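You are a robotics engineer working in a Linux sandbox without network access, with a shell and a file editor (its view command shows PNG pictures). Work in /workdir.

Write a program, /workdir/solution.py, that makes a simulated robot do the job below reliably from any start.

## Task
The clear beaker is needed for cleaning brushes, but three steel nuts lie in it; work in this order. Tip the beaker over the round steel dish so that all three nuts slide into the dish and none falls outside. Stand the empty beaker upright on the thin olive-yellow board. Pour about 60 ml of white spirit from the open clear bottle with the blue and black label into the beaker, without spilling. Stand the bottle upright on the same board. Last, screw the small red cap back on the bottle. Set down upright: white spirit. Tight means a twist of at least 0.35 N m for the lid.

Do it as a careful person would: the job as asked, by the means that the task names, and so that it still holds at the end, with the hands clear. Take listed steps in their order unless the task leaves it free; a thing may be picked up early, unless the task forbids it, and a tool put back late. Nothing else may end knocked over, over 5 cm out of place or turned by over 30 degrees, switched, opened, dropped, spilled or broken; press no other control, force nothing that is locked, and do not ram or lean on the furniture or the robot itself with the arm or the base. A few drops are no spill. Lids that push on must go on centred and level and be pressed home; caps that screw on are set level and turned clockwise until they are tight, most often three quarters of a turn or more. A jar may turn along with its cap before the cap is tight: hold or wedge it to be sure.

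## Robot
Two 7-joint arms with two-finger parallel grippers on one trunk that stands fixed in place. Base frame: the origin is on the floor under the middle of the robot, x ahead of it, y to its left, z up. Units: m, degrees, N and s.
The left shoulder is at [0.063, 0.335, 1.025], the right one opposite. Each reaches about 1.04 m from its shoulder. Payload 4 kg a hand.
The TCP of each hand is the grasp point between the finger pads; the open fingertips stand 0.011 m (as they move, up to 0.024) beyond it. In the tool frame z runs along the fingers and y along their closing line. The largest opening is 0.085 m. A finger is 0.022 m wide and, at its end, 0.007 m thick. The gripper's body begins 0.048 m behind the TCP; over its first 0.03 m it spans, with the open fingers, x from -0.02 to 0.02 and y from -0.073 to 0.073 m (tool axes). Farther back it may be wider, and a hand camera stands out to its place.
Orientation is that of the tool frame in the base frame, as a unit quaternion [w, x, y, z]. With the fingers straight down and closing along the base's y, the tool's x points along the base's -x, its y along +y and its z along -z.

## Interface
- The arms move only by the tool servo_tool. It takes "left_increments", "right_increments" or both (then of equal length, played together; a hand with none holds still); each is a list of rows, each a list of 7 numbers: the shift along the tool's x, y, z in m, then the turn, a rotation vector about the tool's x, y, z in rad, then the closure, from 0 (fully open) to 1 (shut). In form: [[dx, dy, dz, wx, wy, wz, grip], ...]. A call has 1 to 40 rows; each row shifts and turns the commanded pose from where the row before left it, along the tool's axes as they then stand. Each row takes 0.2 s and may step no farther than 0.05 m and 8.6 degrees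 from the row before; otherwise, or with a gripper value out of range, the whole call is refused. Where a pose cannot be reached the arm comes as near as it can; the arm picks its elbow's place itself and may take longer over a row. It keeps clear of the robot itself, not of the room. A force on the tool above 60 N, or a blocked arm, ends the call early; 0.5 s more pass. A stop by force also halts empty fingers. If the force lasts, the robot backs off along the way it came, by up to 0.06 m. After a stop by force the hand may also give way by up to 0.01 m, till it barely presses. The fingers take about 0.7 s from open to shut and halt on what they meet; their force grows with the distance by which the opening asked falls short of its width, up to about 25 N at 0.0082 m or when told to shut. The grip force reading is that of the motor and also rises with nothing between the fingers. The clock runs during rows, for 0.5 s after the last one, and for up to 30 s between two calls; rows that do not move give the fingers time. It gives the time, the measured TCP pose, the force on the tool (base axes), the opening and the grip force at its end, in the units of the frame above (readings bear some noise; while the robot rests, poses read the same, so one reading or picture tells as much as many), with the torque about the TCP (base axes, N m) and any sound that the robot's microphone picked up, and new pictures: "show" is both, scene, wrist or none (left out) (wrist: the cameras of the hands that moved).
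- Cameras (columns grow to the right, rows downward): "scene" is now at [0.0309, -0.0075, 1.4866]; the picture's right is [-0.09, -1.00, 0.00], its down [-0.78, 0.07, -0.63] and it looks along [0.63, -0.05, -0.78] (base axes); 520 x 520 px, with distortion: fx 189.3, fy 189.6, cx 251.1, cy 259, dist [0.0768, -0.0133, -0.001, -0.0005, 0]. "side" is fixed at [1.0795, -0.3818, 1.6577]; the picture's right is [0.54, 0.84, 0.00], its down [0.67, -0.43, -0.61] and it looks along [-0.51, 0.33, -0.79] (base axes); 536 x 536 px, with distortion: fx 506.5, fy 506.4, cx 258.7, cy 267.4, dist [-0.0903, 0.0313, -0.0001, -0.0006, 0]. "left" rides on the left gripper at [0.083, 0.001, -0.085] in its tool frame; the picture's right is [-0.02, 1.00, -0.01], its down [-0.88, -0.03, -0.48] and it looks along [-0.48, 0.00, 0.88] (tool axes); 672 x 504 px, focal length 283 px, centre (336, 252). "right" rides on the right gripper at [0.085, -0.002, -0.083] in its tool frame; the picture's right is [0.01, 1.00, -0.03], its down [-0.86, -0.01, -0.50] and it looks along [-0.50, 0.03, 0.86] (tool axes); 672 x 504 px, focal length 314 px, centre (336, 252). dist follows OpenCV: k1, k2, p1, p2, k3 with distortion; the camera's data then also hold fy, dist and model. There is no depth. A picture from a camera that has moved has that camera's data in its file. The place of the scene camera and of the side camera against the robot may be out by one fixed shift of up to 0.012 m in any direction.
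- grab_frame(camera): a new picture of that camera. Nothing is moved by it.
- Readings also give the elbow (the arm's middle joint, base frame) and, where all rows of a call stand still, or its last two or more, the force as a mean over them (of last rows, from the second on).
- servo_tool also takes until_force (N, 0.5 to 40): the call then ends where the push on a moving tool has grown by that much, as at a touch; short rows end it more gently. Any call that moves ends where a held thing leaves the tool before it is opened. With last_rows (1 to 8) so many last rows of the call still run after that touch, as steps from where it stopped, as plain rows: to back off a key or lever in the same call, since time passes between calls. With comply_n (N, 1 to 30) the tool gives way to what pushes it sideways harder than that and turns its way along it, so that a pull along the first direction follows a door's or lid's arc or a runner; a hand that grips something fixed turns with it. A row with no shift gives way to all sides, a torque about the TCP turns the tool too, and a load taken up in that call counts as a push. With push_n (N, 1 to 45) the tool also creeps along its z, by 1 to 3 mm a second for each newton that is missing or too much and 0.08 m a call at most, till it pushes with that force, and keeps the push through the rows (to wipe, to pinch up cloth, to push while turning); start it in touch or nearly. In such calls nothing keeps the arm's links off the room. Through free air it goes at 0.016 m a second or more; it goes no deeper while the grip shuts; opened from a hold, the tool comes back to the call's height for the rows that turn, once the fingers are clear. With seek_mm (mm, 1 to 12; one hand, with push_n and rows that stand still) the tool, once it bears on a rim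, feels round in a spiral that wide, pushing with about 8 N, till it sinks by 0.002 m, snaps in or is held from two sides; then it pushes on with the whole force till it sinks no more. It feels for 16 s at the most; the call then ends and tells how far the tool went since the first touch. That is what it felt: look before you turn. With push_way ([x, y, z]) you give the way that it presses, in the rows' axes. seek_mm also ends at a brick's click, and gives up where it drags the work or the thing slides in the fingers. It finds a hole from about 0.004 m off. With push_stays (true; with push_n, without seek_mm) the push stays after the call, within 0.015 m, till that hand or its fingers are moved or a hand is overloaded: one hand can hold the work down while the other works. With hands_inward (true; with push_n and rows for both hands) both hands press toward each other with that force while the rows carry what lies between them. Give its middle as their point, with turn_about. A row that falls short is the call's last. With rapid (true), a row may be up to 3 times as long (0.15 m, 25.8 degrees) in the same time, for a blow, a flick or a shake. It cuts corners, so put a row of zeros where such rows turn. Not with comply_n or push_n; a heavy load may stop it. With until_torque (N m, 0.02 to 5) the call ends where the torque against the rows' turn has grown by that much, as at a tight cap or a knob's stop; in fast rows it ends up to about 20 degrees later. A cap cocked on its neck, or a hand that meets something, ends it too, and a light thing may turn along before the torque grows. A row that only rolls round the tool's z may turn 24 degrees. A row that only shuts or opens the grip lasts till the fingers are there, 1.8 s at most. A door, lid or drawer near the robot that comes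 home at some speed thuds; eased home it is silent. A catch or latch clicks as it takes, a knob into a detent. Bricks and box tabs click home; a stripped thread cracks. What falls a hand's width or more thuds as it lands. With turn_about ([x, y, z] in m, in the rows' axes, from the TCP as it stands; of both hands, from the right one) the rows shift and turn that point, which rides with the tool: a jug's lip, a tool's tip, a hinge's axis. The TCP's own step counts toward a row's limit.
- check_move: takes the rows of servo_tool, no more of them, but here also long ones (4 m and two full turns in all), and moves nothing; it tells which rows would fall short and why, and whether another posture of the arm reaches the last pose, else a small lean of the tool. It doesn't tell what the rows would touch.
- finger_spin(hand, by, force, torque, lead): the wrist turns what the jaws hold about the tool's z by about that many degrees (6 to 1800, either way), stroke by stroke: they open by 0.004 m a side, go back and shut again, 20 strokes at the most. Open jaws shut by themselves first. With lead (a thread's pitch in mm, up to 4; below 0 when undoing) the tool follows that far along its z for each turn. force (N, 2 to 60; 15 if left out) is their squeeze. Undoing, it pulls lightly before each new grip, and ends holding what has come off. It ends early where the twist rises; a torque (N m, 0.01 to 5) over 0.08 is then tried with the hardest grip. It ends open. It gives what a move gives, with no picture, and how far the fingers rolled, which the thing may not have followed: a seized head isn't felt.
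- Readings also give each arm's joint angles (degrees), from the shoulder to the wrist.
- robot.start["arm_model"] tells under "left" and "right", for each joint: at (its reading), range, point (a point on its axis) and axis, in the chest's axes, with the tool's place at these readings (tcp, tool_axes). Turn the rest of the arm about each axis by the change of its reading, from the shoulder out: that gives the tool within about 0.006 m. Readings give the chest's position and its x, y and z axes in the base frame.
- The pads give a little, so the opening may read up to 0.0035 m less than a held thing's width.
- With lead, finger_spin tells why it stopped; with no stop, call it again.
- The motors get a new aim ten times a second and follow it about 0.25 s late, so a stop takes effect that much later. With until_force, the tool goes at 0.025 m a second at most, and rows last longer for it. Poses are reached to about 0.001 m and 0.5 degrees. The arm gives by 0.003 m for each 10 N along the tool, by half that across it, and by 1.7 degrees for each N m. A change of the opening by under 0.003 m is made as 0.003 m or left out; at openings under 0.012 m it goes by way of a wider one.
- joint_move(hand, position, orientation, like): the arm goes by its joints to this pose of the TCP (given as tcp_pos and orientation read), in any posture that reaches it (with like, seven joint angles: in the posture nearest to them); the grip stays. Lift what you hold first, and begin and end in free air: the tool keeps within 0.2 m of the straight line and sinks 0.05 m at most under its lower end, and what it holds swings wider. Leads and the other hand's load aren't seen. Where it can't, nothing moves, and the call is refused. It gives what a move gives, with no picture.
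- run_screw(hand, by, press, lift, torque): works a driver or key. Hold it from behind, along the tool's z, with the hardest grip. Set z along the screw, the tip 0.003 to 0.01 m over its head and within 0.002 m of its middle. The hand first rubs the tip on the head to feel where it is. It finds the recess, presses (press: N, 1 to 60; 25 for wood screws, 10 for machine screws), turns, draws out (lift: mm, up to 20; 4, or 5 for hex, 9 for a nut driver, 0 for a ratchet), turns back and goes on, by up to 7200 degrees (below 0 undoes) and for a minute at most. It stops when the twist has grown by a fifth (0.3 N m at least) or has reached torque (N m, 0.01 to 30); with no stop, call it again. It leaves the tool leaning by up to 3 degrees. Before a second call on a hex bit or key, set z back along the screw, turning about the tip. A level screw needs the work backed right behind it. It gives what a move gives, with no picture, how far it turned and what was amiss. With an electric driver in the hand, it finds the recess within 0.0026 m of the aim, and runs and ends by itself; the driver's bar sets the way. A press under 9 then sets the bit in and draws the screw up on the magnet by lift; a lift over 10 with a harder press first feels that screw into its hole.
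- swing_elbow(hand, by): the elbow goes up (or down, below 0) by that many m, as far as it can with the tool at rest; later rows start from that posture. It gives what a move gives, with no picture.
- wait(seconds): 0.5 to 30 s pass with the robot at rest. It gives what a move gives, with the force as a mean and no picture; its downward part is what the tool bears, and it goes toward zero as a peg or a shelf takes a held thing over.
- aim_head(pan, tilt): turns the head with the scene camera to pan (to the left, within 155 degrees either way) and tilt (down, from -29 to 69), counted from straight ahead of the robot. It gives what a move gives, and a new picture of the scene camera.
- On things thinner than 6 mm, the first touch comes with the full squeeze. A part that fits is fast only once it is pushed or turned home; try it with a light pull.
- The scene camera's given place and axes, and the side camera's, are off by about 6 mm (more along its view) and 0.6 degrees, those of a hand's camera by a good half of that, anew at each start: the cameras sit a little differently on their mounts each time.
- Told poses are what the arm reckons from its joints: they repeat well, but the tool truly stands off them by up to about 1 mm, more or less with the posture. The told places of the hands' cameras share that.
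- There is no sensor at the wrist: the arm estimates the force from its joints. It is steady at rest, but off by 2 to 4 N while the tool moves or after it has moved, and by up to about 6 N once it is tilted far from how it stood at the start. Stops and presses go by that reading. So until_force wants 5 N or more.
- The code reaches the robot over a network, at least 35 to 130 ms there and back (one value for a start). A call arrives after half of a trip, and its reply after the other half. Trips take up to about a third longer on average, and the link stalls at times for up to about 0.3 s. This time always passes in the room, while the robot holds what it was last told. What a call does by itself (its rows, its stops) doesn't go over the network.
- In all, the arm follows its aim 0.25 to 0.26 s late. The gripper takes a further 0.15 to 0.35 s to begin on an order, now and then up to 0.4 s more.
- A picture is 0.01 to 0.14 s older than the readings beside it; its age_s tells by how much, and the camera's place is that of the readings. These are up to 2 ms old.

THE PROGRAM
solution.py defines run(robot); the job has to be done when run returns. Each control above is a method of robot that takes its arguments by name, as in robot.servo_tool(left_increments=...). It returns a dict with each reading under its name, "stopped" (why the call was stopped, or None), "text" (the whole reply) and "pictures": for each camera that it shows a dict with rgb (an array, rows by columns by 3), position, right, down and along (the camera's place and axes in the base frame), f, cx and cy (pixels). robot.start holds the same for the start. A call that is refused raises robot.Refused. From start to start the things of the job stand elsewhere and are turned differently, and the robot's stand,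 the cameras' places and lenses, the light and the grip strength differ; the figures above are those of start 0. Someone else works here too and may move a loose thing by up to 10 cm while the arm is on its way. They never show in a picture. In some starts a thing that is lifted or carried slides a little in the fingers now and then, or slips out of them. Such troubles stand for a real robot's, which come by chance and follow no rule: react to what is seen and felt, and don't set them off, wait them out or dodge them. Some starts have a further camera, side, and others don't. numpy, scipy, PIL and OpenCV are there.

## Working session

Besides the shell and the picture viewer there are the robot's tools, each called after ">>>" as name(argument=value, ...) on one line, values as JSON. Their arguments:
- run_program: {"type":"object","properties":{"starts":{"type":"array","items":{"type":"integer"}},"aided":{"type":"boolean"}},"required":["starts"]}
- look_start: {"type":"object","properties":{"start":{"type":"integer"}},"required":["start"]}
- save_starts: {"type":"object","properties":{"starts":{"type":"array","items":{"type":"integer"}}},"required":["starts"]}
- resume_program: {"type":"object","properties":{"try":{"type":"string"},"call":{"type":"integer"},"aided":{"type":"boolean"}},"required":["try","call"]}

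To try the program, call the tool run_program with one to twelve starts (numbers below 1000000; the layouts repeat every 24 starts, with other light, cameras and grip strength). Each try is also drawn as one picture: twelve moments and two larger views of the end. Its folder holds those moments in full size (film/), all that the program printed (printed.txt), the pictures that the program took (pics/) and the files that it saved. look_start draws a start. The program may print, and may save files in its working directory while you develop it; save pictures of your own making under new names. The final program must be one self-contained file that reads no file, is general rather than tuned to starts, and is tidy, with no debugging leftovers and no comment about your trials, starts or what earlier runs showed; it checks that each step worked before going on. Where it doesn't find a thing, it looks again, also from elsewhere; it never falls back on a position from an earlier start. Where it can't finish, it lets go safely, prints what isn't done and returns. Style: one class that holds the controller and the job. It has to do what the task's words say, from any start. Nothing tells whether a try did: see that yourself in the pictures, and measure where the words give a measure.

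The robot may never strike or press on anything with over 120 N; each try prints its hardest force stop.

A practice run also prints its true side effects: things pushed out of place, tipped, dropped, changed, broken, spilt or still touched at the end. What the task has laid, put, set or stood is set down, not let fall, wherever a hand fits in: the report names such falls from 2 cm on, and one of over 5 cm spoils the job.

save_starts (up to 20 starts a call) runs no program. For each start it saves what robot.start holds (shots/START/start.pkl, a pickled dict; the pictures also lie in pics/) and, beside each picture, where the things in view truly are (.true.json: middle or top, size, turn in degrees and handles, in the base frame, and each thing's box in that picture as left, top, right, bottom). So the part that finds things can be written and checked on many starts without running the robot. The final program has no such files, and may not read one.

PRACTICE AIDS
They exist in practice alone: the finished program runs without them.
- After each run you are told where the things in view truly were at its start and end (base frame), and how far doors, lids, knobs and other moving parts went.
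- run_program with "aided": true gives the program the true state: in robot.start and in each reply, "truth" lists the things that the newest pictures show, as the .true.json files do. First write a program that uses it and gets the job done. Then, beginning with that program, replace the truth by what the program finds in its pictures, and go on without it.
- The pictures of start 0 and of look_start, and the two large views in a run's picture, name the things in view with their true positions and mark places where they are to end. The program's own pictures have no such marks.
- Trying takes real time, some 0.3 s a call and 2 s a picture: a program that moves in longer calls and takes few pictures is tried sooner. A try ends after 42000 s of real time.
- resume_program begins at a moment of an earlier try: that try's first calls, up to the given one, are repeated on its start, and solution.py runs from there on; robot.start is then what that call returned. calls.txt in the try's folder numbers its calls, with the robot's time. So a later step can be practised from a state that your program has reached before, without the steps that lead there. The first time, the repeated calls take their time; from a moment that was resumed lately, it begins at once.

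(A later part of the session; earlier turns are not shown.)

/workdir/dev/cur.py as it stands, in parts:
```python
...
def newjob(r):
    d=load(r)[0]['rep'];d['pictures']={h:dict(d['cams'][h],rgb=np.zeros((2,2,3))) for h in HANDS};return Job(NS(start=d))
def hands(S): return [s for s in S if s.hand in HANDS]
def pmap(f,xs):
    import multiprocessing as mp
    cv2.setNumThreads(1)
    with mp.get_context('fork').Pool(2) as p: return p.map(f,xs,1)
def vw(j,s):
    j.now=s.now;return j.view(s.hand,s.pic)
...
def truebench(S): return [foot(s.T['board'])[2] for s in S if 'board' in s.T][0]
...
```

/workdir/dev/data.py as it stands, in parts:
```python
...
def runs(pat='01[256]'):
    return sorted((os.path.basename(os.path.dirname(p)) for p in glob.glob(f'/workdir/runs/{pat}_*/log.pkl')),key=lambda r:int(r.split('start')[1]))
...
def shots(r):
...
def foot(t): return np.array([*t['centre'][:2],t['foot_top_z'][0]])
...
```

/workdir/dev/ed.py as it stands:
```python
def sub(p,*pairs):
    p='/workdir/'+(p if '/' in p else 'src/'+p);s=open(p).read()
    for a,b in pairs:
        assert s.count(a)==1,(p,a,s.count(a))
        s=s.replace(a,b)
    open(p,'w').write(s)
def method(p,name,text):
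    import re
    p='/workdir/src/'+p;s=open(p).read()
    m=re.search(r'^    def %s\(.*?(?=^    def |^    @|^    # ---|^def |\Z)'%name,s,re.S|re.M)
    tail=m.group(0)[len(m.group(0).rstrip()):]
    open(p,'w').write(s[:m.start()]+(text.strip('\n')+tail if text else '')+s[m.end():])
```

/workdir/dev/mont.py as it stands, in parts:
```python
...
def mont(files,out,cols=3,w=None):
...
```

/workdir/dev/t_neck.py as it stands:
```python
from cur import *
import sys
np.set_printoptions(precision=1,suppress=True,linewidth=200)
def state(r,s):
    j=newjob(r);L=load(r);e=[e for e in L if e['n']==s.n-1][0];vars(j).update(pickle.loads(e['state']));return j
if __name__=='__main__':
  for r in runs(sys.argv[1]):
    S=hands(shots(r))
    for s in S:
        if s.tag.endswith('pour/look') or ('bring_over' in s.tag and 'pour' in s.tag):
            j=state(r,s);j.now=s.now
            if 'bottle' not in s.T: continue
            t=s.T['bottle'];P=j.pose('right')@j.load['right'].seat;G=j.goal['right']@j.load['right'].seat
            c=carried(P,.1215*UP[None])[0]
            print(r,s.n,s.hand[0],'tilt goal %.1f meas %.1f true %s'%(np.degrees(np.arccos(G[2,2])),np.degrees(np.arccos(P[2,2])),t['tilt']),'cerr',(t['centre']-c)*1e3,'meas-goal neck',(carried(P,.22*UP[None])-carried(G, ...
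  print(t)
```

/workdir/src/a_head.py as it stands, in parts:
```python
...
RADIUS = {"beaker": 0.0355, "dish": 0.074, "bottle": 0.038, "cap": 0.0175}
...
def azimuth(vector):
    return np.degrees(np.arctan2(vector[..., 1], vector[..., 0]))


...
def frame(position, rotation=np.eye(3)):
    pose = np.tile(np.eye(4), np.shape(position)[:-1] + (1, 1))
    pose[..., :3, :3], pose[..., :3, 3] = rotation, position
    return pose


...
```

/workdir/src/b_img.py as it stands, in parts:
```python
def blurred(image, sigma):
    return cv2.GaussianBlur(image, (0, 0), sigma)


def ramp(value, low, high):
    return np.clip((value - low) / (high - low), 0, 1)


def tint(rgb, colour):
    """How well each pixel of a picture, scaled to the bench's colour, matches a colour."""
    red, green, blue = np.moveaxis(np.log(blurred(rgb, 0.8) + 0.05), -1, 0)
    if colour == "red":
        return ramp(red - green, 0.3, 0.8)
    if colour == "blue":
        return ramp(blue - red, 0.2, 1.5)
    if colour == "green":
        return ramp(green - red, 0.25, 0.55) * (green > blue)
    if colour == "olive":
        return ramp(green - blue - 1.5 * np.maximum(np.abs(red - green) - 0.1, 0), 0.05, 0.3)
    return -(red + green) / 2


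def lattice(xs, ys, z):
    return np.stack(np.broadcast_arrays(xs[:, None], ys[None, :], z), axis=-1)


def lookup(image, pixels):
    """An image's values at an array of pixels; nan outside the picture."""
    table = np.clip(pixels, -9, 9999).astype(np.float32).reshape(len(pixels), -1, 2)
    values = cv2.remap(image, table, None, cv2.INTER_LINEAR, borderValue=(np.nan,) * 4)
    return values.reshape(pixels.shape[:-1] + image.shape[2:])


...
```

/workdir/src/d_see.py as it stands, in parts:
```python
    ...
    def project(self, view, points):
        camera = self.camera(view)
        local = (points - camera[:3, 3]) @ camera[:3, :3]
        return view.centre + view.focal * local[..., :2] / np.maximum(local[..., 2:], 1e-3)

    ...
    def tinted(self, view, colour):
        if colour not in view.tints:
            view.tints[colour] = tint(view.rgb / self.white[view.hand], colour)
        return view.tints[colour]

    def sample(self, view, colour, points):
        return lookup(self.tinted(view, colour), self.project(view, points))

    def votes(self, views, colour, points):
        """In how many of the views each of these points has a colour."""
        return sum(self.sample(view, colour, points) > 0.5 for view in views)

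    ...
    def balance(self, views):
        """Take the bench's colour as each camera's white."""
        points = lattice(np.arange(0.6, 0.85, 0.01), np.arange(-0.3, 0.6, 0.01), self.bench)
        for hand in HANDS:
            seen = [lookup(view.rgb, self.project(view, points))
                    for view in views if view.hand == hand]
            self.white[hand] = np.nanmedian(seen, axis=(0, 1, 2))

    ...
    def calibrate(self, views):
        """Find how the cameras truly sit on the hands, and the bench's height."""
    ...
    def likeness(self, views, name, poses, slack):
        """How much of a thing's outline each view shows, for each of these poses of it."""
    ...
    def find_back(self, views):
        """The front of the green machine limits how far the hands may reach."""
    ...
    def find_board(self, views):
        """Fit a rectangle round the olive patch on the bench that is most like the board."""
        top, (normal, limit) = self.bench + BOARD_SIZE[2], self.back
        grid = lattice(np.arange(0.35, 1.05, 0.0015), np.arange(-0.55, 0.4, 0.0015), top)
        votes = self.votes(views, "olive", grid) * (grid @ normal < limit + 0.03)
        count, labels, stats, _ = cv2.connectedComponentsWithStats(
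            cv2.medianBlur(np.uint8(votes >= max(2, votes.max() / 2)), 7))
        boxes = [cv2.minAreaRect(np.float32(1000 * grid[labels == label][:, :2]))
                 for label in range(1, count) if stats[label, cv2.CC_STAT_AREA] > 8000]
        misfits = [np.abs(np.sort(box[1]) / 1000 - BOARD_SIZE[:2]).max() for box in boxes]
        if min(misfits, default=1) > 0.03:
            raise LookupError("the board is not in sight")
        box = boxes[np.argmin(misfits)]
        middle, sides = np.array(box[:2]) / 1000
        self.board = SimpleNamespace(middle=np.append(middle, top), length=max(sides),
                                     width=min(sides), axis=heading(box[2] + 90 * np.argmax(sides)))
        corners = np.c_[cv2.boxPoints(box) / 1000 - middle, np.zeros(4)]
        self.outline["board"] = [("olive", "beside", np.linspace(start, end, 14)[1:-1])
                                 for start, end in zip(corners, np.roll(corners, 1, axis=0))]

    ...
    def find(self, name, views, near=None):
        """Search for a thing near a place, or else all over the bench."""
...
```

>>> run_program(starts=[110,111,112,113,114,115,116,117,118,119,100,101], aided=true)

```text
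start 110: the program ran to its end; ended at 353 s after 257 calls; force stops 0; side effects: none; picture: runs/027_start110/film.png
truly, at the start (base frame, m): lab beaker middle [0.626, 0.095, 0.815], turned -134.0 degrees; steel parts dish middle [0.602, 0.371, 0.789], turned 137.0 degrees; painted hardboard offcut middle [0.603, -0.105, 0.77], turned -120.0 degrees; white spirit bottle middle [0.765, -0.285, 0.889], turned 64.0 degrees; lid middle [0.588, -0.277, 0.779], turned -132.0 degrees
truly, at the end (base frame, m): lab beaker middle [0.665, -0.14, 0.819], turned -133.0 degrees; steel parts dish middle [0.602, 0.371, 0.789], turned 137.0 degrees; steel nut middle [0.563, 0.364, 0.79], turned 96.0 degrees; steel nut middle [0.552, 0.352, 0.79], turned 99.0 degrees; steel nut middle [0.584, 0.396, 0.786], turned 170.0 degrees; painted hardboard offcut middle [0.603, -0.105, 0.77], turned -120.0 degrees; white spirit bottle middle [0.545, -0.067, 0.893], turned 12.0 degrees; lid middle [0.545, -0.067, 1.007], turned 15.0 degrees; filter door middle [0.864, 0.287, 0.969], turned to 0.0 degrees (shut 0.0, open 110.0); extractor switch middle [0.846, 0.169, 1.057], turned to -0.0 degrees (shut 0.0, open 50.0)
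truly, parts that move: filter door turns from 0 (shut) to 110 (open) degrees: 0 at the start, 0 to 0 on the way, 0 at the end; extractor switch turns from 0 (shut) to 50 (open) degrees: -0 at the start, -0 to -0 on the way, -0 at the end; dust drawer slides from 0 (shut) to 90 (open) mm: 0 at the start, 0 to 0 on the way, 0 at the end; table crank turns from 0 (shut) to 8000 (open) degrees: -0 at the start, -0 to -0 on the way, -0 at the end; extractor fan turns from 0 (shut) to 360 (open) degrees: 0 at the start, 0 to 0 on the way, 0 at the end
  SLID beaker 23 13 err [-0.  1.  0.]
Could not tip the nuts into the dish: the beaker has slid too far in the fingers
  SLID bottle 99 6 err [ 2. -2. -1.]
  SLID bottle 189 5 err [ 1. -0. -0.]
The beaker holds about 58 ml.
The job is done.
calls 257 clock 352.8 real 5466

start 111: the program ran to its end; ended at 326 s after 255 calls; force stops 0; side effects: none; picture: runs/027_start111/film.png
truly, at the start (base frame, m): lab beaker middle [0.705, 0.111, 0.81], turned -150.0 degrees; steel parts dish middle [0.86, 0.42, 0.783], turned 153.0 degrees; painted hardboard offcut middle [0.765, -0.162, 0.764], turned 164.0 degrees; white spirit bottle middle [0.717, -0.386, 0.884], turned -98.0 degrees; lid middle [0.625, -0.322, 0.773], turned -91.0 degrees
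truly, at the end (base frame, m): lab beaker middle [0.785, -0.098, 0.814], turned -166.0 degrees; steel parts dish middle [0.86, 0.42, 0.783], turned 153.0 degrees; steel nut middle [0.891, 0.457, 0.781], turned 67.0 degrees; steel nut middle [0.852, 0.457, 0.781], turned -157.0 degrees; steel nut middle [0.877, 0.47, 0.784], turned 22.0 degrees; painted hardboard offcut middle [0.765, -0.162, 0.764], turned 164.0 degrees; white spirit bottle middle [0.745, -0.223, 0.888], turned -97.0 degrees; lid middle [0.745, -0.223, 1.002], turned 3.0 degrees
truly, parts that move: extractor switch turns from 0 (shut) to 50 (open) degrees: -0 at the start, -0 to -0 on the way, -0 at the end; filter door turns from 0 (shut) to 110 (open) degrees: 0 at the start, 0 to 0 on the way, 0 at the end; dust drawer slides from 0 (shut) to 90 (open) mm: 0 at the start, 0 to 0 on the way, 0 at the end; table crank turns from 0 (shut) to 8000 (open) degrees: -0 at the start, -0 to -0 on the way, -0 at the end; table vice screw turns from -634 (shut) to 2336 (open) degrees: 0 at the start, 0 to 0 on the way, 0 at the end; drill table slides from 0 (shut) to 200 (open) mm: -0 at the start, -0 to -0 on the way, -0 at the end; extractor fan turns from 0 (shut) to 360 (open) degrees: 0 at the start, 0 to 0 on the way, 0 at the end
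 neck 130 [-5.  4. -1.]
The beaker holds about 59 ml.
The job is done.
calls 255 clock 326.3 real 3192

start 112: the program ran to its end; ended at 324 s after 254 calls; force stops 0; side effects: none; picture: runs/027_start112/film.png
truly, at the start (base frame, m): lab beaker middle [0.646, 0.165, 0.813], turned 151.0 degrees; steel parts dish middle [0.745, 0.402, 0.786], turned 138.0 degrees; painted hardboard offcut middle [0.716, -0.007, 0.767], turned -90.0 degrees; white spirit bottle middle [0.885, -0.142, 0.887], turned -174.0 degrees
truly, at the end (base frame, m): lab beaker middle [0.785, -0.008, 0.817], turned 162.0 degrees; steel parts dish middle [0.745, 0.402, 0.786], turned 138.0 degrees; steel nut middle [0.738, 0.433, 0.783], turned 52.0 degrees; steel nut middle [0.714, 0.451, 0.789], turned 166.0 degrees; painted hardboard offcut middle [0.716, -0.007, 0.767], turned -90.0 degrees; white spirit bottle middle [0.647, -0.006, 0.891], turned 157.0 degrees; lid middle [0.647, -0.006, 1.005], turned 89.0 degrees; extractor switch middle [0.903, 0.242, 1.055], turned to -0.0 degrees (shut 0.0, open 50.0); filter door middle [0.905, 0.361, 0.967], turned to 0.0 degrees (shut 0.0, open 110.0)
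truly, parts that move: extractor switch turns from 0 (shut) to 50 (open) degrees: -0 at the start, -0 to -0 on the way, -0 at the end; filter door turns from 0 (shut) to 110 (open) degrees: 0 at the start, 0 to 0 on the way, 0 at the end; dust drawer slides from 0 (shut) to 90 (open) mm: 0 at the start, 0 to 0 on the way, 0 at the end; extractor fan turns from 0 (shut) to 360 (open) degrees: 0 at the start, 0 to 0 on the way, 0 at the end
  SLID bottle 65 7 err [-1.  0.  6.]
  SLID bottle 74 6 err [ 0. -1.  0.]
 neck 97 [ 3. -5. -1.]
 neck 102 [ 4. -5. -1.]
 neck 112 [ 4. -6. -1.]
The beaker holds about 60 ml.
The job is done.
calls 254 clock 323.7 real 5714

start 113: the program ran to its end; ended at 335 s after 231 calls; force stops 0; side effects: none; picture: runs/027_start113/film.png
truly, at the start (base frame, m): lab beaker middle [0.613, 0.01, 0.811], turned -105.0 degrees; steel parts dish middle [0.695, 0.306, 0.784], turned -114.0 degrees; painted hardboard offcut middle [0.775, -0.183, 0.765], turned 162.0 degrees; white spirit bottle middle [0.798, -0.416, 0.885], turned 56.0 degrees
truly, at the end (base frame, m): lab beaker middle [0.793, -0.123, 0.815], turned -97.0 degrees; steel parts dish middle [0.695, 0.306, 0.784], turned -114.0 degrees; steel nut middle [0.707, 0.357, 0.781], turned -68.0 degrees; steel nut middle [0.717, 0.319, 0.781], turned 121.0 degrees; steel nut middle [0.647, 0.295, 0.781], turned -179.0 degrees; painted hardboard offcut middle [0.775, -0.183, 0.765], turned 162.0 degrees; white spirit bottle middle [0.753, -0.239, 0.889], turned 10.0 degrees; lid middle [0.753, -0.239, 1.003], turned -12.0 degrees
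truly, parts that move: extractor switch turns from 0 (shut) to 50 (open) degrees: -0 at the start, -0 to -0 on the way, -0 at the end; filter door turns from 0 (shut) to 110 (open) degrees: 0 at the start, 0 to 0 on the way, 0 at the end; dust drawer slides from 0 (shut) to 90 (open) mm: 0 at the start, 0 to 0 on the way, 0 at the end; table crank turns from 0 (shut) to 8000 (open) degrees: -0 at the start, -0 to -0 on the way, -0 at the end; extractor fan turns from 0 (shut) to 360 (open) degrees: 0 at the start, 0 to 0 on the way, 0 at the end
 neck 89 [-6.  3. -2.]
  STOP 218 t/cap_bottle/screw_cap/twist/servo/servo 300.6 row 7 (right hand): the torque grew by the amount asked; the commanded pose is now the me
The beaker holds about 57 ml.
The job is done.
calls 231 clock 334.8 real 4234

start 114: the program ran to its end; ended at 746 s after 295 calls; force stops 0; side effects: none; picture: runs/027_start114/film.png
truly, at the start (base frame, m): lab beaker middle [0.599, 0.16, 0.802], turned 118.0 degrees; steel parts dish middle [0.616, 0.515, 0.775], turned 1.0 degrees; painted hardboard offcut middle [0.663, -0.05, 0.756], turned -47.0 degrees; white spirit bottle middle [0.825, -0.238, 0.876], turned 55.0 degrees
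truly, at the end (base frame, m): lab beaker middle [0.599, 0.16, 0.802], turned 118.0 degrees; steel parts dish middle [0.616, 0.515, 0.775], turned 1.0 degrees; steel nut middle [0.611, 0.154, 0.762], turned 118.0 degrees; painted hardboard offcut middle [0.663, -0.05, 0.756], turned -47.0 degrees; white spirit bottle middle [0.825, -0.238, 0.876], turned 55.0 degrees; lid middle [0.654, -0.239, 0.765], turned -112.0 degrees; extractor switch middle [0.877, 0.23, 1.043], turned to -0.0 degrees (shut 0.0, open 50.0); filter door middle [0.883, 0.349, 0.956], turned to 0.0 degrees (shut 0.0, open 110.0)
truly, parts that move: extractor switch turns from 0 (shut) to 50 (open) degrees: -0 at the start, -0 to -0 on the way, -0 at the end; filter door turns from 0 (shut) to 110 (open) degrees: 0 at the start, 0 to 0 on the way, 0 at the end; extractor fan turns from 0 (shut) to 360 (open) degrees: 0 at the start, 0 to 0 on the way, 0 at the end
Could not find the things: the board is not in sight
Could not find the things: the board is not in sight
Could not find the things: the board is not in sight
Could not find the things: the board is not in sight
  REFUSED 189 joint_move it found no way there; nothing moved
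Could not find the things: the board is not in sight
Could not find the things: the board is not in sight
Could not find the things: the board is not in sight
The beaker holds about 0 ml.
Not done: find the things; tip the nuts into the dish; stand the beaker on the board; pour 60 ml of white spirit; stand the bottle on the board; screw the cap on; check the result
calls 295 clock 746.0 real 675

start 115: the program ran to its end; ended at 318 s after 246 calls; force stops 0; side effects: none; picture: runs/027_start115/film.png
truly, at the start (base frame, m): lab beaker middle [0.688, -0.054, 0.8], turned -97.0 degrees; steel parts dish middle [0.752, 0.307, 0.773], turned 118.0 degrees; steel nut middle [0.704, -0.058, 0.76], turned -97.0 degrees; steel nut middle [0.682, -0.042, 0.76], turned -97.0 degrees; painted hardboard offcut middle [0.71, -0.243, 0.754], turned -58.0 degrees; white spirit bottle middle [0.748, -0.459, 0.874], turned 109.0 degrees; extractor switch middle [0.886, 0.043, 1.041], turned to -0.0 degrees (shut 0.0, open 50.0); filter door middle [0.91, 0.16, 0.954], turned to 0.0 degrees (shut 0.0, open 110.0)
truly, at the end (base frame, m): lab beaker middle [0.77, -0.203, 0.804], turned -102.0 degrees; steel parts dish middle [0.752, 0.307, 0.773], turned 118.0 degrees; steel nut middle [0.733, 0.327, 0.77], turned 14.0 degrees; steel nut middle [0.707, 0.3, 0.77], turned -43.0 degrees; steel nut middle [0.729, 0.352, 0.77], turned 12.0 degrees; painted hardboard offcut middle [0.71, -0.243, 0.754], turned -58.0 degrees; white spirit bottle middle [0.651, -0.281, 0.878], turned 118.0 degrees; lid middle [0.651, -0.281, 0.992], turned -43.0 degrees
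truly, parts that move: extractor switch turns from 0 (shut) to 50 (open) degrees: -0 at the start, -0 to -0 on the way, -0 at the end; filter door turns from 0 (shut) to 110 (open) degrees: 0 at the start, 0 to 0 on the way, 0 at the end; extractor fan turns from 0 (shut) to 360 (open) degrees: 0 at the start, 0 to 0 on the way, 0 at the end; dust drawer slides from 0 (shut) to 90 (open) mm: 0 at the start, 0 to 0 on the way, 0 at the end; table crank turns from 0 (shut) to 8000 (open) degrees: -0 at the start, -0 to -0 on the way, -0 at the end
 neck 94 [ 2. -6. -1.]
 neck 99 [ 2. -6. -1.]
 neck 109 [ 1. -6. -2.]
The beaker holds about 60 ml.
The job is done.
calls 246 clock 317.4 real 3468

start 116: the program ran to its end; ended at 317 s after 224 calls; force stops 0; side effects: none; picture: runs/027_start116/film.png
truly, at the start (base frame, m): lab beaker middle [0.715, 0.092, 0.798], turned -109.0 degrees; steel parts dish middle [0.646, 0.333, 0.772], turned -3.0 degrees; painted hardboard offcut middle [0.68, -0.113, 0.753], turned 107.0 degrees; white spirit bottle middle [0.745, -0.353, 0.872], turned 88.0 degrees; lid middle [0.578, -0.328, 0.762], turned -68.0 degrees
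truly, at the end (base frame, m): lab beaker middle [0.743, -0.093, 0.802], turned -114.0 degrees; steel parts dish middle [0.645, 0.333, 0.772], turned -3.0 degrees; steel nut middle [0.645, 0.383, 0.769], turned 131.0 degrees; steel nut middle [0.597, 0.349, 0.769], turned 30.0 degrees; steel nut middle [0.621, 0.377, 0.769], turned 65.0 degrees; painted hardboard offcut middle [0.68, -0.113, 0.753], turned 107.0 degrees; white spirit bottle middle [0.625, -0.136, 0.876], turned 44.0 degrees; lid middle [0.625, -0.136, 0.99], turned 29.0 degrees
truly, parts that move: extractor switch turns from 0 (shut) to 50 (open) degrees: -0 at the start, -0 to -0 on the way, -0 at the end; filter door turns from 0 (shut) to 110 (open) degrees: 0 at the start, 0 to 0 on the way, 0 at the end; extractor fan turns from 0 (shut) to 360 (open) degrees: 0 at the start, 0 to 0 on the way, 0 at the end; dust drawer slides from 0 (shut) to 90 (open) mm: 0 at the start, 0 to 0 on the way, 0 at the end; table crank turns from 0 (shut) to 8000 (open) degrees: -0 at the start, -0 to -0 on the way, -0 at the end
 neck 81 [ 3. -6. -1.]
 neck 86 [ 4. -6. -2.]
 neck 91 [ 4. -7. -1.]
 neck 96 [ 4. -6. -1.]
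 neck 111 [ 4. -6. -1.]
 neck 116 [ 4. -6. -1.]
 neck 121 [ 4. -6. -0.]
 neck 126 [ 4. -5. -1.]
The beaker holds about 65 ml.
The job is done.
calls 224 clock 317.0 real 3144

start 117: the program ran to its end; ended at 338 s after 238 calls; force stops 0; side effects: none; picture: runs/027_start117/film.png
truly, at the start (base frame, m): lab beaker middle [0.65, 0.097, 0.799], turned -20.0 degrees; steel parts dish middle [0.783, 0.334, 0.772], turned 15.0 degrees; painted hardboard offcut middle [0.828, -0.133, 0.753], turned 7.0 degrees; white spirit bottle middle [0.821, -0.359, 0.873], turned -148.0 degrees
truly, at the end (base frame, m): lab beaker middle [0.815, -0.065, 0.803], turned -13.0 degrees; steel parts dish middle [0.782, 0.334, 0.772], turned 15.0 degrees; steel nut middle [0.732, 0.345, 0.774], turned 130.0 degrees; steel nut middle [0.757, 0.377, 0.77], turned -24.0 degrees; steel nut middle [0.789, 0.379, 0.77], turned -62.0 degrees; painted hardboard offcut middle [0.828, -0.133, 0.753], turned 7.0 degrees; white spirit bottle middle [0.833, -0.203, 0.877], turned 113.0 degrees; lid middle [0.833, -0.203, 0.991], turned -126.0 degrees
truly, parts that move: extractor switch turns from 0 (shut) to 50 (open) degrees: -0 at the start, -0 to -0 on the way, -0 at the end; filter door turns from 0 (shut) to 110 (open) degrees: 0 at the start, 0 to 0 on the way, 0 at the end; dust drawer slides from 0 (shut) to 90 (open) mm: 0 at the start, 0 to 0 on the way, 0 at the end; table crank turns from 0 (shut) to 8000 (open) degrees: -0 at the start, -0 to -0 on the way, -0 at the end; extractor fan turns from 0 (shut) to 360 (open) degrees: 0 at the start, 0 to 0 on the way, 0 at the end
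  SLID beaker 43 4 err [-5. -0.  2.]
  SLID bottle 67 17 err [ 1.  1. -1.]
 neck 115 [-4.  4. -2.]
The beaker holds about 58 ml.
The job is done.
calls 238 clock 337.5 real 5609

start 118: the program ran to its end; ended at 360 s after 270 calls; force stops 0; side effects: none; picture: runs/027_start118/film.png
truly, at the start (base frame, m): lab beaker middle [0.626, 0.195, 0.81], turned -105.0 degrees; steel parts dish middle [0.597, 0.477, 0.784], turned -100.0 degrees; painted hardboard offcut middle [0.761, 0.006, 0.765], turned 163.0 degrees; white spirit bottle middle [0.869, -0.204, 0.884], turned -144.0 degrees
truly, at the end (base frame, m): lab beaker middle [0.798, 0.063, 0.814], turned -87.0 degrees; steel parts dish middle [0.597, 0.477, 0.784], turned -100.0 degrees; steel nut middle [0.563, 0.459, 0.78], turned -163.0 degrees; steel nut middle [0.546, 0.467, 0.785], turned 72.0 degrees; painted hardboard offcut middle [0.761, 0.006, 0.765], turned 163.0 degrees; white spirit bottle middle [0.742, -0.057, 0.888], turned -140.0 degrees; lid middle [0.742, -0.057, 1.002], turned 1.0 degrees; extractor switch middle [0.882, 0.266, 1.052], turned to -0.0 degrees (shut 0.0, open 50.0); filter door middle [0.885, 0.385, 0.964], turned to 0.0 degrees (shut 0.0, open 110.0)
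truly, parts that move: extractor switch turns from 0 (shut) to 50 (open) degrees: -0 at the start, -0 to -0 on the way, -0 at the end; filter door turns from 0 (shut) to 110 (open) degrees: 0 at the start, 0 to 0 on the way, 0 at the end; extractor fan turns from 0 (shut) to 360 (open) degrees: 0 at the start, 0 to 0 on the way, 0 at the end; dust drawer slides from 0 (shut) to 90 (open) mm: 0 at the start, 0 to 0 on the way, 0 at the end; table crank turns from 0 (shut) to 8000 (open) degrees: -0 at the start, -0 to -0 on the way, -0 at the end
  SLID beaker 23 22 err [-1.  4.  2.]
Could not tip the nuts into the dish: the beaker has slid too far in the fingers
 neck 121 [-6.  3.  1.]
The beaker holds about 56 ml.
The job is done.
calls 270 clock 359.5 real 2939

start 119: the program ran to its end; ended at 305 s after 240 calls; force stops 0; side effects: none; picture: runs/027_start119/film.png
truly, at the start (base frame, m): lab beaker middle [0.675, 0.094, 0.814], turned -164.0 degrees; steel parts dish middle [0.678, 0.349, 0.788], turned 149.0 degrees; painted hardboard offcut middle [0.621, -0.09, 0.769], turned 126.0 degrees; white spirit bottle middle [0.818, -0.298, 0.888], turned 168.0 degrees; extractor switch middle [0.826, 0.214, 1.056], turned to -0.0 degrees (shut 0.0, open 50.0); lid middle [0.611, -0.256, 0.778], turned -74.0 degrees
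truly, at the end (base frame, m): lab beaker middle [0.675, -0.049, 0.818], turned -174.0 degrees; steel parts dish middle [0.677, 0.35, 0.788], turned 149.0 degrees; steel nut middle [0.638, 0.379, 0.785], turned 121.0 degrees; steel nut middle [0.659, 0.37, 0.785], turned 165.0 degrees; steel nut middle [0.631, 0.33, 0.785], turned -115.0 degrees; painted hardboard offcut middle [0.621, -0.09, 0.768], turned 126.0 degrees; white spirit bottle middle [0.566, -0.131, 0.892], turned 122.0 degrees; lid middle [0.566, -0.131, 1.006], turned 78.0 degrees; filter door middle [0.829, 0.333, 0.968], turned to 0.0 degrees (shut 0.0, open 110.0); extractor switch middle [0.826, 0.214, 1.056], turned to -0.0 degrees (shut 0.0, open 50.0); filter cartridge middle [0.889, 0.332, 0.949], turned -84.0 degrees; dust drawer middle [0.868, 0.33, 0.839], slid to 0.0 (shut 0.0, open 0.09)
truly, parts that move: extractor switch turns from 0 (shut) to 50 (open) degrees: -0 at the start, -0 to -0 on the way, -0 at the end; filter door turns from 0 (shut) to 110 (open) degrees: 0 at the start, 0 to 0 on the way, 0 at the end; dust drawer slides from 0 (shut) to 90 (open) mm: 0 at the start, 0 to 0 on the way, 0 at the end; table crank turns from 0 (shut) to 8000 (open) degrees: -0 at the start, -0 to -0 on the way, -0 at the end; extractor fan turns from 0 (shut) to 360 (open) degrees: 0 at the start, 0 to 0 on the way, 0 at the end
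The beaker holds about 62 ml.
The job is done.
calls 240 clock 305.3 real 2582

start 100: the program ran to its end; ended at 342 s after 235 calls; force stops 0; side effects: none; picture: runs/027_start100/film.png
truly, at the start (base frame, m): lab beaker middle [0.658, 0.092, 0.804], turned -172.0 degrees; steel parts dish middle [0.817, 0.53, 0.777], turned 116.0 degrees; painted hardboard offcut middle [0.693, -0.092, 0.758], turned -14.0 degrees; white spirit bottle middle [0.816, -0.323, 0.878], turned 4.0 degrees
truly, at the end (base frame, m): lab beaker middle [0.708, -0.025, 0.807], turned -169.0 degrees; steel parts dish middle [0.817, 0.53, 0.777], turned 116.0 degrees; steel nut middle [0.813, 0.481, 0.774], turned 109.0 degrees; steel nut middle [0.782, 0.497, 0.778], turned -69.0 degrees; steel nut middle [0.808, 0.502, 0.774], turned -74.0 degrees; painted hardboard offcut middle [0.693, -0.092, 0.758], turned -14.0 degrees; white spirit bottle middle [0.678, -0.156, 0.881], turned -22.0 degrees; lid middle [0.678, -0.156, 0.995], turned -41.0 degrees
truly, parts that move: extractor switch turns from 0 (shut) to 50 (open) degrees: -0 at the start, -0 to -0 on the way, -0 at the end; filter door turns from 0 (shut) to 110 (open) degrees: 0 at the start, 0 to 0 on the way, 0 at the end; dust drawer slides from 0 (shut) to 90 (open) mm: 0 at the start, 0 to 0 on the way, 0 at the end; extractor fan turns from 0 (shut) to 360 (open) degrees: 0 at the start, 0 to 0 on the way, 0 at the end; table crank turns from 0 (shut) to 8000 (open) degrees: -0 at the start, -0 to -0 on the way, -0 at the end; table vice screw turns from -634 (shut) to 2336 (open) degrees: 0 at the start, 0 to 0 on the way, 0 at the end; drill table slides from 0 (shut) to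 200 (open) mm: -0 at the start, -0 to -0 on the way, -0 at the end; table vice jaw slides from -7 (shut) to 26 (open) mm: 0 at the start, 0 to 0 on the way, 0 at the end
The beaker holds about 56 ml.
The job is done.
calls 235 clock 341.6 real 5435

start 101: the program ran to its end; ended at 326 s after 256 calls; force stops 0; side effects: none; picture: runs/027_start101/film.png
truly, at the start (base frame, m): lab beaker middle [0.82, 0.117, 0.799], turned 94.0 degrees; steel parts dish middle [0.84, 0.433, 0.772], turned -129.0 degrees; painted hardboard offcut middle [0.658, -0.123, 0.753], turned 145.0 degrees; white spirit bottle middle [0.798, -0.333, 0.873], turned 50.0 degrees
truly, at the end (base frame, m): lab beaker middle [0.694, -0.069, 0.803], turned 69.0 degrees; steel parts dish middle [0.84, 0.433, 0.772], turned -129.0 degrees; steel nut middle [0.813, 0.418, 0.774], turned -68.0 degrees; steel nut middle [0.835, 0.404, 0.774], turned -29.0 degrees; steel nut middle [0.863, 0.397, 0.77], turned -115.0 degrees; painted hardboard offcut middle [0.659, -0.123, 0.753], turned 145.0 degrees; white spirit bottle middle [0.622, -0.18, 0.877], turned 1.0 degrees; lid middle [0.622, -0.18, 0.991], turned 15.0 degrees
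truly, parts that move: extractor switch turns from 0 (shut) to 50 (open) degrees: -0 at the start, -0 to -0 on the way, -0 at the end; filter door turns from 0 (shut) to 110 (open) degrees: 0 at the start, 0 to 0 on the way, 0 at the end; dust drawer slides from 0 (shut) to 90 (open) mm: 0 at the start, 0 to 0 on the way, 0 at the end; table crank turns from 0 (shut) to 8000 (open) degrees: -0 at the start, -0 to -0 on the way, -0 at the end; table vice screw turns from -634 (shut) to 2336 (open) degrees: 0 at the start, 0 to 0 on the way, 0 at the end; drill table slides from 0 (shut) to 200 (open) mm: -0 at the start, -0 to -0 on the way, -0 at the end; extractor fan turns from 0 (shut) to 360 (open) degrees: 0 at the start, 0 to 0 on the way, 0 at the end
The beaker holds about 60 ml.
The job is done.
calls 256 clock 326.3 real 3509
```

```bash
cd /workdir/dev
cat > t_sv.py <<'E'
from t_neck import *
r=sys.argv[1];S=hands(shots(r))[:8];j=newjob(r);V=[vw(j,s) for s in S];j.calibrate(V);j.find_back(V)
np.set_printoptions(precision=3)
print(j.bench,truebench(S),j.back,j.white)
A=[np.uint8(np.clip(v.rgb,0,255))[...,::-1].copy() for v in V[2:6]]+[cv2.cvtColor(np.uint8(255*j.tinted(v,'olive')),cv2.COLOR_GRAY2BGR) for v in V[2:6]]
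mont(A,'/tmp/a.png',4,400)
E
python3 t_sv.py 027_start114
```

```text
0.7534991213930246 0.754 (array([0.998, 0.07 , 0.   ]), np.float64(0.8686302597696678)) {'left': array([118.002,  94.981,  76.467], dtype=float32), 'right': array([93.629, 80.561, 62.463], dtype=float32)}
```

View /tmp/a.png

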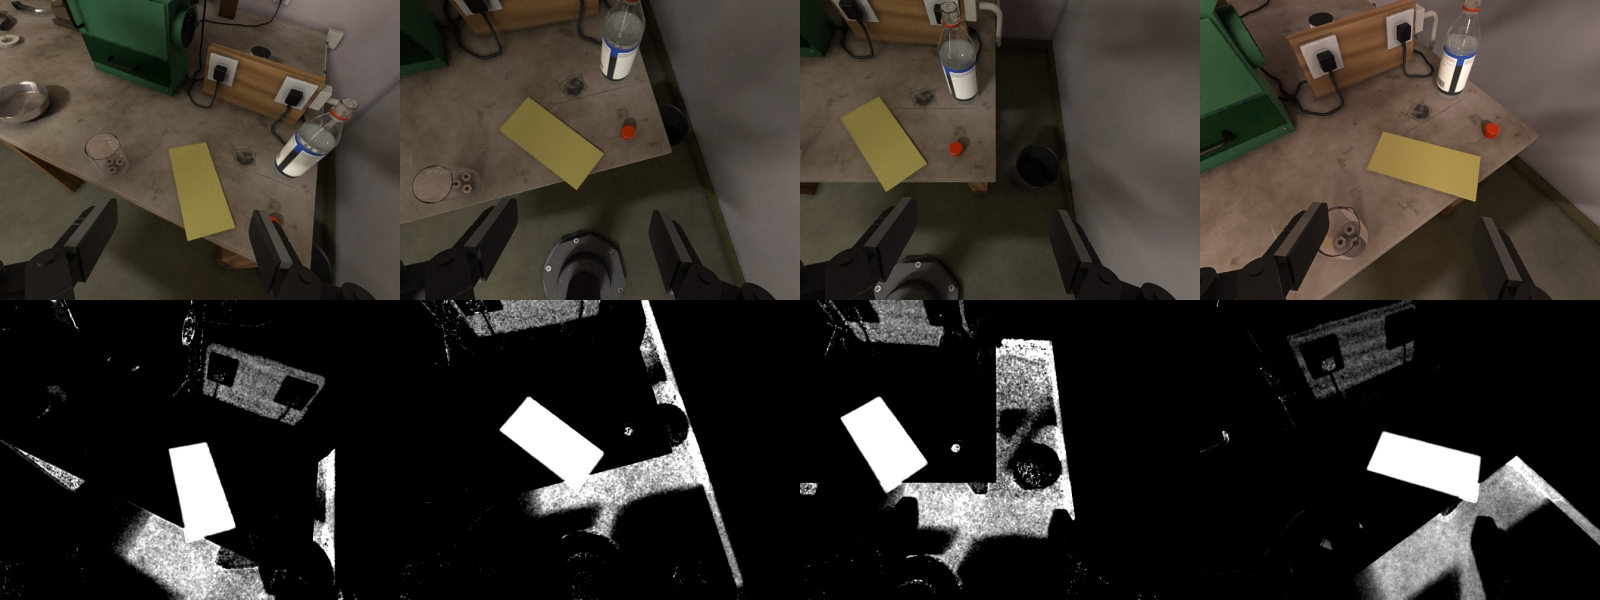

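>>> save_starts(starts=[200,201,202,203,204,205,206,207,208,209,210,211,212,213,214,215,216,217,218,219])

```text
shots/200: start.pkl, pics/000_scene.true.json, pics/000_right.true.json, pics/000_left.true.json, pics/000_side.true.json
shots/201: start.pkl, pics/000_scene.true.json, pics/000_right.true.json, pics/000_left.true.json, pics/000_side.true.json
shots/202: start.pkl, pics/000_scene.true.json, pics/000_right.true.json, pics/000_left.true.json, pics/000_side.true.json
shots/203: start.pkl, pics/000_scene.true.json, pics/000_right.true.json, pics/000_left.true.json, pics/000_side.true.json
shots/204: start.pkl, pics/000_scene.true.json, pics/000_right.true.json, pics/000_left.true.json, pics/000_side.true.json
shots/205: start.pkl, pics/000_scene.true.json, pics/000_right.true.json, pics/000_left.true.json, pics/000_side.true.json
shots/206: start.pkl, pics/000_scene.true.json, pics/000_right.true.json, pics/000_left.true.json, pics/000_side.true.json
shots/207: start.pkl, pics/000_scene.true.json, pics/000_right.true.json, pics/000_left.true.json, pics/000_side.true.json
shots/208: start.pkl, pics/000_scene.true.json, pics/000_right.true.json, pics/000_left.true.json, pics/000_side.true.json
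shots/209: start.pkl, pics/000_scene.true.json, pics/000_right.true.json, pics/000_left.true.json, pics/000_side.true.json
shots/210: start.pkl, pics/000_scene.true.json, pics/000_right.true.json, pics/000_left.true.json, pics/000_side.true.json
shots/211: start.pkl, pics/000_scene.true.json, pics/000_right.true.json, pics/000_left.true.json, pics/000_side.true.json
shots/212: start.pkl, pics/000_scene.true.json, pics/000_right.true.json, pics/000_left.true.json, pics/000_side.true.json
shots/213: start.pkl, pics/000_scene.true.json, pics/000_right.true.json, pics/000_left.true.json, pics/000_side.true.json
shots/214: start.pkl, pics/000_scene.true.json, pics/000_right.true.json, pics/000_left.true.json, pics/000_side.true.json
shots/215: start.pkl, pics/000_scene.true.json, pics/000_right.true.json, pics/000_left.true.json, pics/000_side.true.json
shots/216: start.pkl, pics/000_scene.true.json, pics/000_right.true.json, pics/000_left.true.json, pics/000_side.true.json
shots/217: start.pkl, pics/000_scene.true.json, pics/000_right.true.json, pics/000_left.true.json, pics/000_side.true.json
shots/218: start.pkl, pics/000_scene.true.json, pics/000_right.true.json, pics/000_left.true.json, pics/000_side.true.json
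shots/219: start.pkl, pics/000_scene.true.json, pics/000_right.true.json, pics/000_left.true.json, pics/000_side.true.json
```

```bash
cd /workdir/dev && cat > t_ol.py <<'E'
from t_neck import *
def f(r):
    S=hands(shots(r))[:8];j=newjob(r);V=[vw(j,s) for s in S];j.bench=truebench(S);j.balance(V)
    t=[s.T['board'] for s in S if 'board' in s.T][0];P=np.array(t['centre'])+lattice(*[np.arange(-.035,.036,.005)]*2,0)
    Fl=lattice(np.arange(.38,.48,.005),np.arange(-.4,.3,.005),j.bench);B=[];F=[]
    for v in V[2:]:
        L=np.log(blurred(v.rgb/j.white[v.hand],2)+.05);Q=np.dstack([L[...,1]-L[...,2],L[...,0]-L[...,1],L[...,1]])
        b=lookup(Q,j.project(v,P)).reshape(-1,3);q=lookup(Q,j.project(v,Fl)).reshape(-1,3);q=q[np.isfinite(q[:,0])]
        if np.isfinite(b).all() and np.median(b[:,0])>.12: B.append(np.median(b,0))
        F.append(q)
    F=np.vstack(F);k=F[:,0]>np.percentile(F[:,0],80)
    return int(r.split('start')[1]),*np.min(B,0),*np.max(B,0),*np.median(F[k],0)
R={r.split('start')[1]:r for r in runs('01[5678]')+runs('02[1467]')}
A=np.array(pmap(f,list(R.values())));np.set_printoptions(precision=2)
print('board min(g-b,r-g,g) max(...) floor(...)',len(A))
for p in (0,10,50,90,100): print(p,np.percentile(A[:,1:],p,axis=0))
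E
python3 t_ol.py; ls ../shots/200 ../shots/200/pics
```

```text
board min(g-b,r-g,g) max(...) floor(...) 48
0 [ 0.24 -0.12 -0.18  0.28 -0.08 -0.1  -0.09 -0.04 -1.47]
10 [ 0.28 -0.04 -0.06  0.3  -0.03  0.05 -0.07 -0.02 -1.34]
50 [ 0.38 -0.    0.06  0.44  0.02  0.17  0.01  0.02 -1.08]
90 [ 0.5   0.04  0.22  0.59  0.06  0.32  0.08  0.06 -0.85]
100 [ 0.67  0.08  0.35  0.74  0.1   0.44  0.18  0.11 -0.71]
../shots/200:
pics
start.pkl

../shots/200/pics:
000_left.json
000_left.png
000_left.true.json
000_right.json
000_right.png
000_right.true.json
000_scene.json
000_scene.png
000_scene.true.json
000_side.json
000_side.png
000_side.true.json
```

```bash
cd /workdir/dev && python3 - <<'E'
from ed import *
sub('b_img.py',('''        return ramp(green - blue - 1.5 * np.maximum(np.abs(red - green) - 0.1, 0), 0.05, 0.3)
''','''        yellow = green - blue - 1.5 * np.maximum(np.abs(red - green) - 0.1, 0)
        return ramp(yellow, 0.05, 0.3) * ramp(green, -0.9, -0.45)
'''))
sub('d_see.py',('''    def votes(self, views, colour, points):
        """In how many of the views each of these points has a colour."""
        return sum(self.sample(view, colour, points) > 0.5 for view in views)''','''    def votes(self, views, colour, points, strength=0.5):
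        """In how many of the views each of these points has a colour."""
        return sum(self.sample(view, colour, points) > strength for view in views)'''),
('''        votes = self.votes(views, "olive", grid) * (grid @ normal < limit + 0.03)
        count, labels, stats, _ = cv2.connectedComponentsWithStats(
            cv2.medianBlur(np.uint8(votes >= max(2, votes.max() / 2)), 7))
        boxes = [cv2.minAreaRect(np.float32(1000 * grid[labels == label][:, :2]))
                 for label in range(1, count) if stats[label, cv2.CC_STAT_AREA] > 8000]
''','''        boxes = []
        for strength in (0.3, 0.55, 0.85):
            votes = self.votes(views, "olive", grid, strength) * (grid @ normal < limit + 0.03)
            count, labels, stats, _ = cv2.connectedComponentsWithStats(
                cv2.medianBlur(np.uint8(votes >= max(2, votes.max() / 2)), 7))
            boxes += [cv2.minAreaRect(np.float32(1000 * grid[labels == label][:, :2]))
                      for label in range(1, count) if stats[label, cv2.CC_STAT_AREA] > 8000]
'''))
E
cat > t_sv.py <<'E'
from t_neck import *
def f(r):
    SS=hands(shots(r));S=SS[:8];j=newjob(r);V=[vw(j,s) for s in S];j.calibrate(V);j.find_back(V)
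    T={k:t for s in S for k,t in s.T.items()};o=[(j.bench-truebench(S))*1e3]
    try:
        j.find_board(V);t=T['board'];o+=[np.linalg.norm((j.board.middle-t['centre'])[:2])*1e3,(j.board.length-t['size'][1])*1e3,(j.board.width-t['size'][0])*1e3,(azimuth(j.board.axis)-t['yaw'])%180-90]
        for n in RADIUS:
            j.find(n,V);o+=[np.linalg.norm(j.at[n]-foot(T[n]))*1e3,100*np.sort(j.likeness(V,n,(j.cap_pose if n=='cap' else frame(j.at[n]))[None],.0003)[:,0])[-2]]
        o+=[j.cap_pose[2,2]]
    except LookupError as e: print(r,e);o+=[np.nan]*(14-len(o))
    return o
if __name__=='__main__':
    R=list({r.split('start')[1]:r for p in sys.argv[1:] for r in runs(p)}.values())
    A=np.array(pmap(f,R));print(len(A),'bench bpos len wid yaw | err,score: beaker dish bottle cap | up')
    for p in (0,10,50,90,100): print(p,np.nanpercentile(A,p,axis=0))
E
timeout 575 python3 t_sv.py "01[5678]" "02[1467]"
```

```text
48 bench bpos len wid yaw | err,score: beaker dish bottle cap | up
0 [-6.3  0.2 -3.3 -3.  -0.5  0.7 38.9  0.4 59.3  0.1 37.   0.3 41.4  1. ]
10 [-2.   0.4 -2.1 -1.  -0.4  1.2 50.6  1.  71.3  0.8 39.2  0.9 41.9  1. ]
50 [-0.7  1.1 -0.5  1.5  0.1  2.3 63.2  2.3 81.   1.7 52.6  1.5 42.4  1. ]
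90 [ 0.3  2.   1.8  3.5  0.4  3.5 74.3  3.7 86.9  2.8 56.3  2.6 42.7  1. ]
100 [ 1.3  3.3  3.4  4.   1.   9.6 79.  10.5 90.   4.8 58.8  7.  43.   1. ]
```

>>> save_starts(starts=[220,221,222,223,224,225,226,227,228,229,230,231,232,233,234,235,236,237,238,239])

```text
shots/220: start.pkl, pics/000_scene.true.json, pics/000_right.true.json, pics/000_left.true.json, pics/000_side.true.json
shots/221: start.pkl, pics/000_scene.true.json, pics/000_right.true.json, pics/000_left.true.json, pics/000_side.true.json
shots/222: start.pkl, pics/000_scene.true.json, pics/000_right.true.json, pics/000_left.true.json, pics/000_side.true.json
shots/223: start.pkl, pics/000_scene.true.json, pics/000_right.true.json, pics/000_left.true.json, pics/000_side.true.json
shots/224: start.pkl, pics/000_scene.true.json, pics/000_right.true.json, pics/000_left.true.json, pics/000_side.true.json
shots/225: start.pkl, pics/000_scene.true.json, pics/000_right.true.json, pics/000_left.true.json, pics/000_side.true.json
shots/226: start.pkl, pics/000_scene.true.json, pics/000_right.true.json, pics/000_left.true.json, pics/000_side.true.json
shots/227: start.pkl, pics/000_scene.true.json, pics/000_right.true.json, pics/000_left.true.json, pics/000_side.true.json
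shots/228: start.pkl, pics/000_scene.true.json, pics/000_right.true.json, pics/000_left.true.json, pics/000_side.true.json
shots/229: start.pkl, pics/000_scene.true.json, pics/000_right.true.json, pics/000_left.true.json, pics/000_side.true.json
shots/230: start.pkl, pics/000_scene.true.json, pics/000_right.true.json, pics/000_left.true.json, pics/000_side.true.json
shots/231: start.pkl, pics/000_scene.true.json, pics/000_right.true.json, pics/000_left.true.json, pics/000_side.true.json
shots/232: start.pkl, pics/000_scene.true.json, pics/000_right.true.json, pics/000_left.true.json, pics/000_side.true.json
shots/233: start.pkl, pics/000_scene.true.json, pics/000_right.true.json, pics/000_left.true.json, pics/000_side.true.json
shots/234: start.pkl, pics/000_scene.true.json, pics/000_right.true.json, pics/000_left.true.json, pics/000_side.true.json
shots/235: start.pkl, pics/000_scene.true.json, pics/000_right.true.json, pics/000_left.true.json, pics/000_side.true.json
shots/236: start.pkl, pics/000_scene.true.json, pics/000_right.true.json, pics/000_left.true.json, pics/000_side.true.json
shots/237: start.pkl, pics/000_scene.true.json, pics/000_right.true.json, pics/000_left.true.json, pics/000_side.true.json
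shots/238: start.pkl, pics/000_scene.true.json, pics/000_right.true.json, pics/000_left.true.json, pics/000_side.true.json
shots/239: start.pkl, pics/000_scene.true.json, pics/000_right.true.json, pics/000_left.true.json, pics/000_side.true.json
```

>>> save_starts(starts=[240,241,242,243,244,245,246,247,248,249,250,251,252,253,254,255,256,257,258,259])

```text
shots/240: start.pkl, pics/000_scene.true.json, pics/000_right.true.json, pics/000_left.true.json, pics/000_side.true.json
shots/241: start.pkl, pics/000_scene.true.json, pics/000_right.true.json, pics/000_left.true.json, pics/000_side.true.json
shots/242: start.pkl, pics/000_scene.true.json, pics/000_right.true.json, pics/000_left.true.json, pics/000_side.true.json
shots/243: start.pkl, pics/000_scene.true.json, pics/000_right.true.json, pics/000_left.true.json, pics/000_side.true.json
shots/244: start.pkl, pics/000_scene.true.json, pics/000_right.true.json, pics/000_left.true.json, pics/000_side.true.json
shots/245: start.pkl, pics/000_scene.true.json, pics/000_right.true.json, pics/000_left.true.json, pics/000_side.true.json
shots/246: start.pkl, pics/000_scene.true.json, pics/000_right.true.json, pics/000_left.true.json, pics/000_side.true.json
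shots/247: start.pkl, pics/000_scene.true.json, pics/000_right.true.json, pics/000_left.true.json, pics/000_side.true.json
shots/248: start.pkl, pics/000_scene.true.json, pics/000_right.true.json, pics/000_left.true.json, pics/000_side.true.json
shots/249: start.pkl, pics/000_scene.true.json, pics/000_right.true.json, pics/000_left.true.json, pics/000_side.true.json
shots/250: start.pkl, pics/000_scene.true.json, pics/000_right.true.json, pics/000_left.true.json, pics/000_side.true.json
shots/251: start.pkl, pics/000_scene.true.json, pics/000_right.true.json, pics/000_left.true.json, pics/000_side.true.json
shots/252: start.pkl, pics/000_scene.true.json, pics/000_right.true.json, pics/000_left.true.json, pics/000_side.true.json
shots/253: start.pkl, pics/000_scene.true.json, pics/000_right.true.json, pics/000_left.true.json, pics/000_side.true.json
shots/254: start.pkl, pics/000_scene.true.json, pics/000_right.true.json, pics/000_left.true.json, pics/000_side.true.json
shots/255: start.pkl, pics/000_scene.true.json, pics/000_right.true.json, pics/000_left.true.json, pics/000_side.true.json
shots/256: start.pkl, pics/000_scene.true.json, pics/000_right.true.json, pics/000_left.true.json, pics/000_side.true.json
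shots/257: start.pkl, pics/000_scene.true.json, pics/000_right.true.json, pics/000_left.true.json, pics/000_side.true.json
shots/258: start.pkl, pics/000_scene.true.json, pics/000_right.true.json, pics/000_left.true.json, pics/000_side.true.json
shots/259: start.pkl, pics/000_scene.true.json, pics/000_right.true.json, pics/000_left.true.json, pics/000_side.true.json
```

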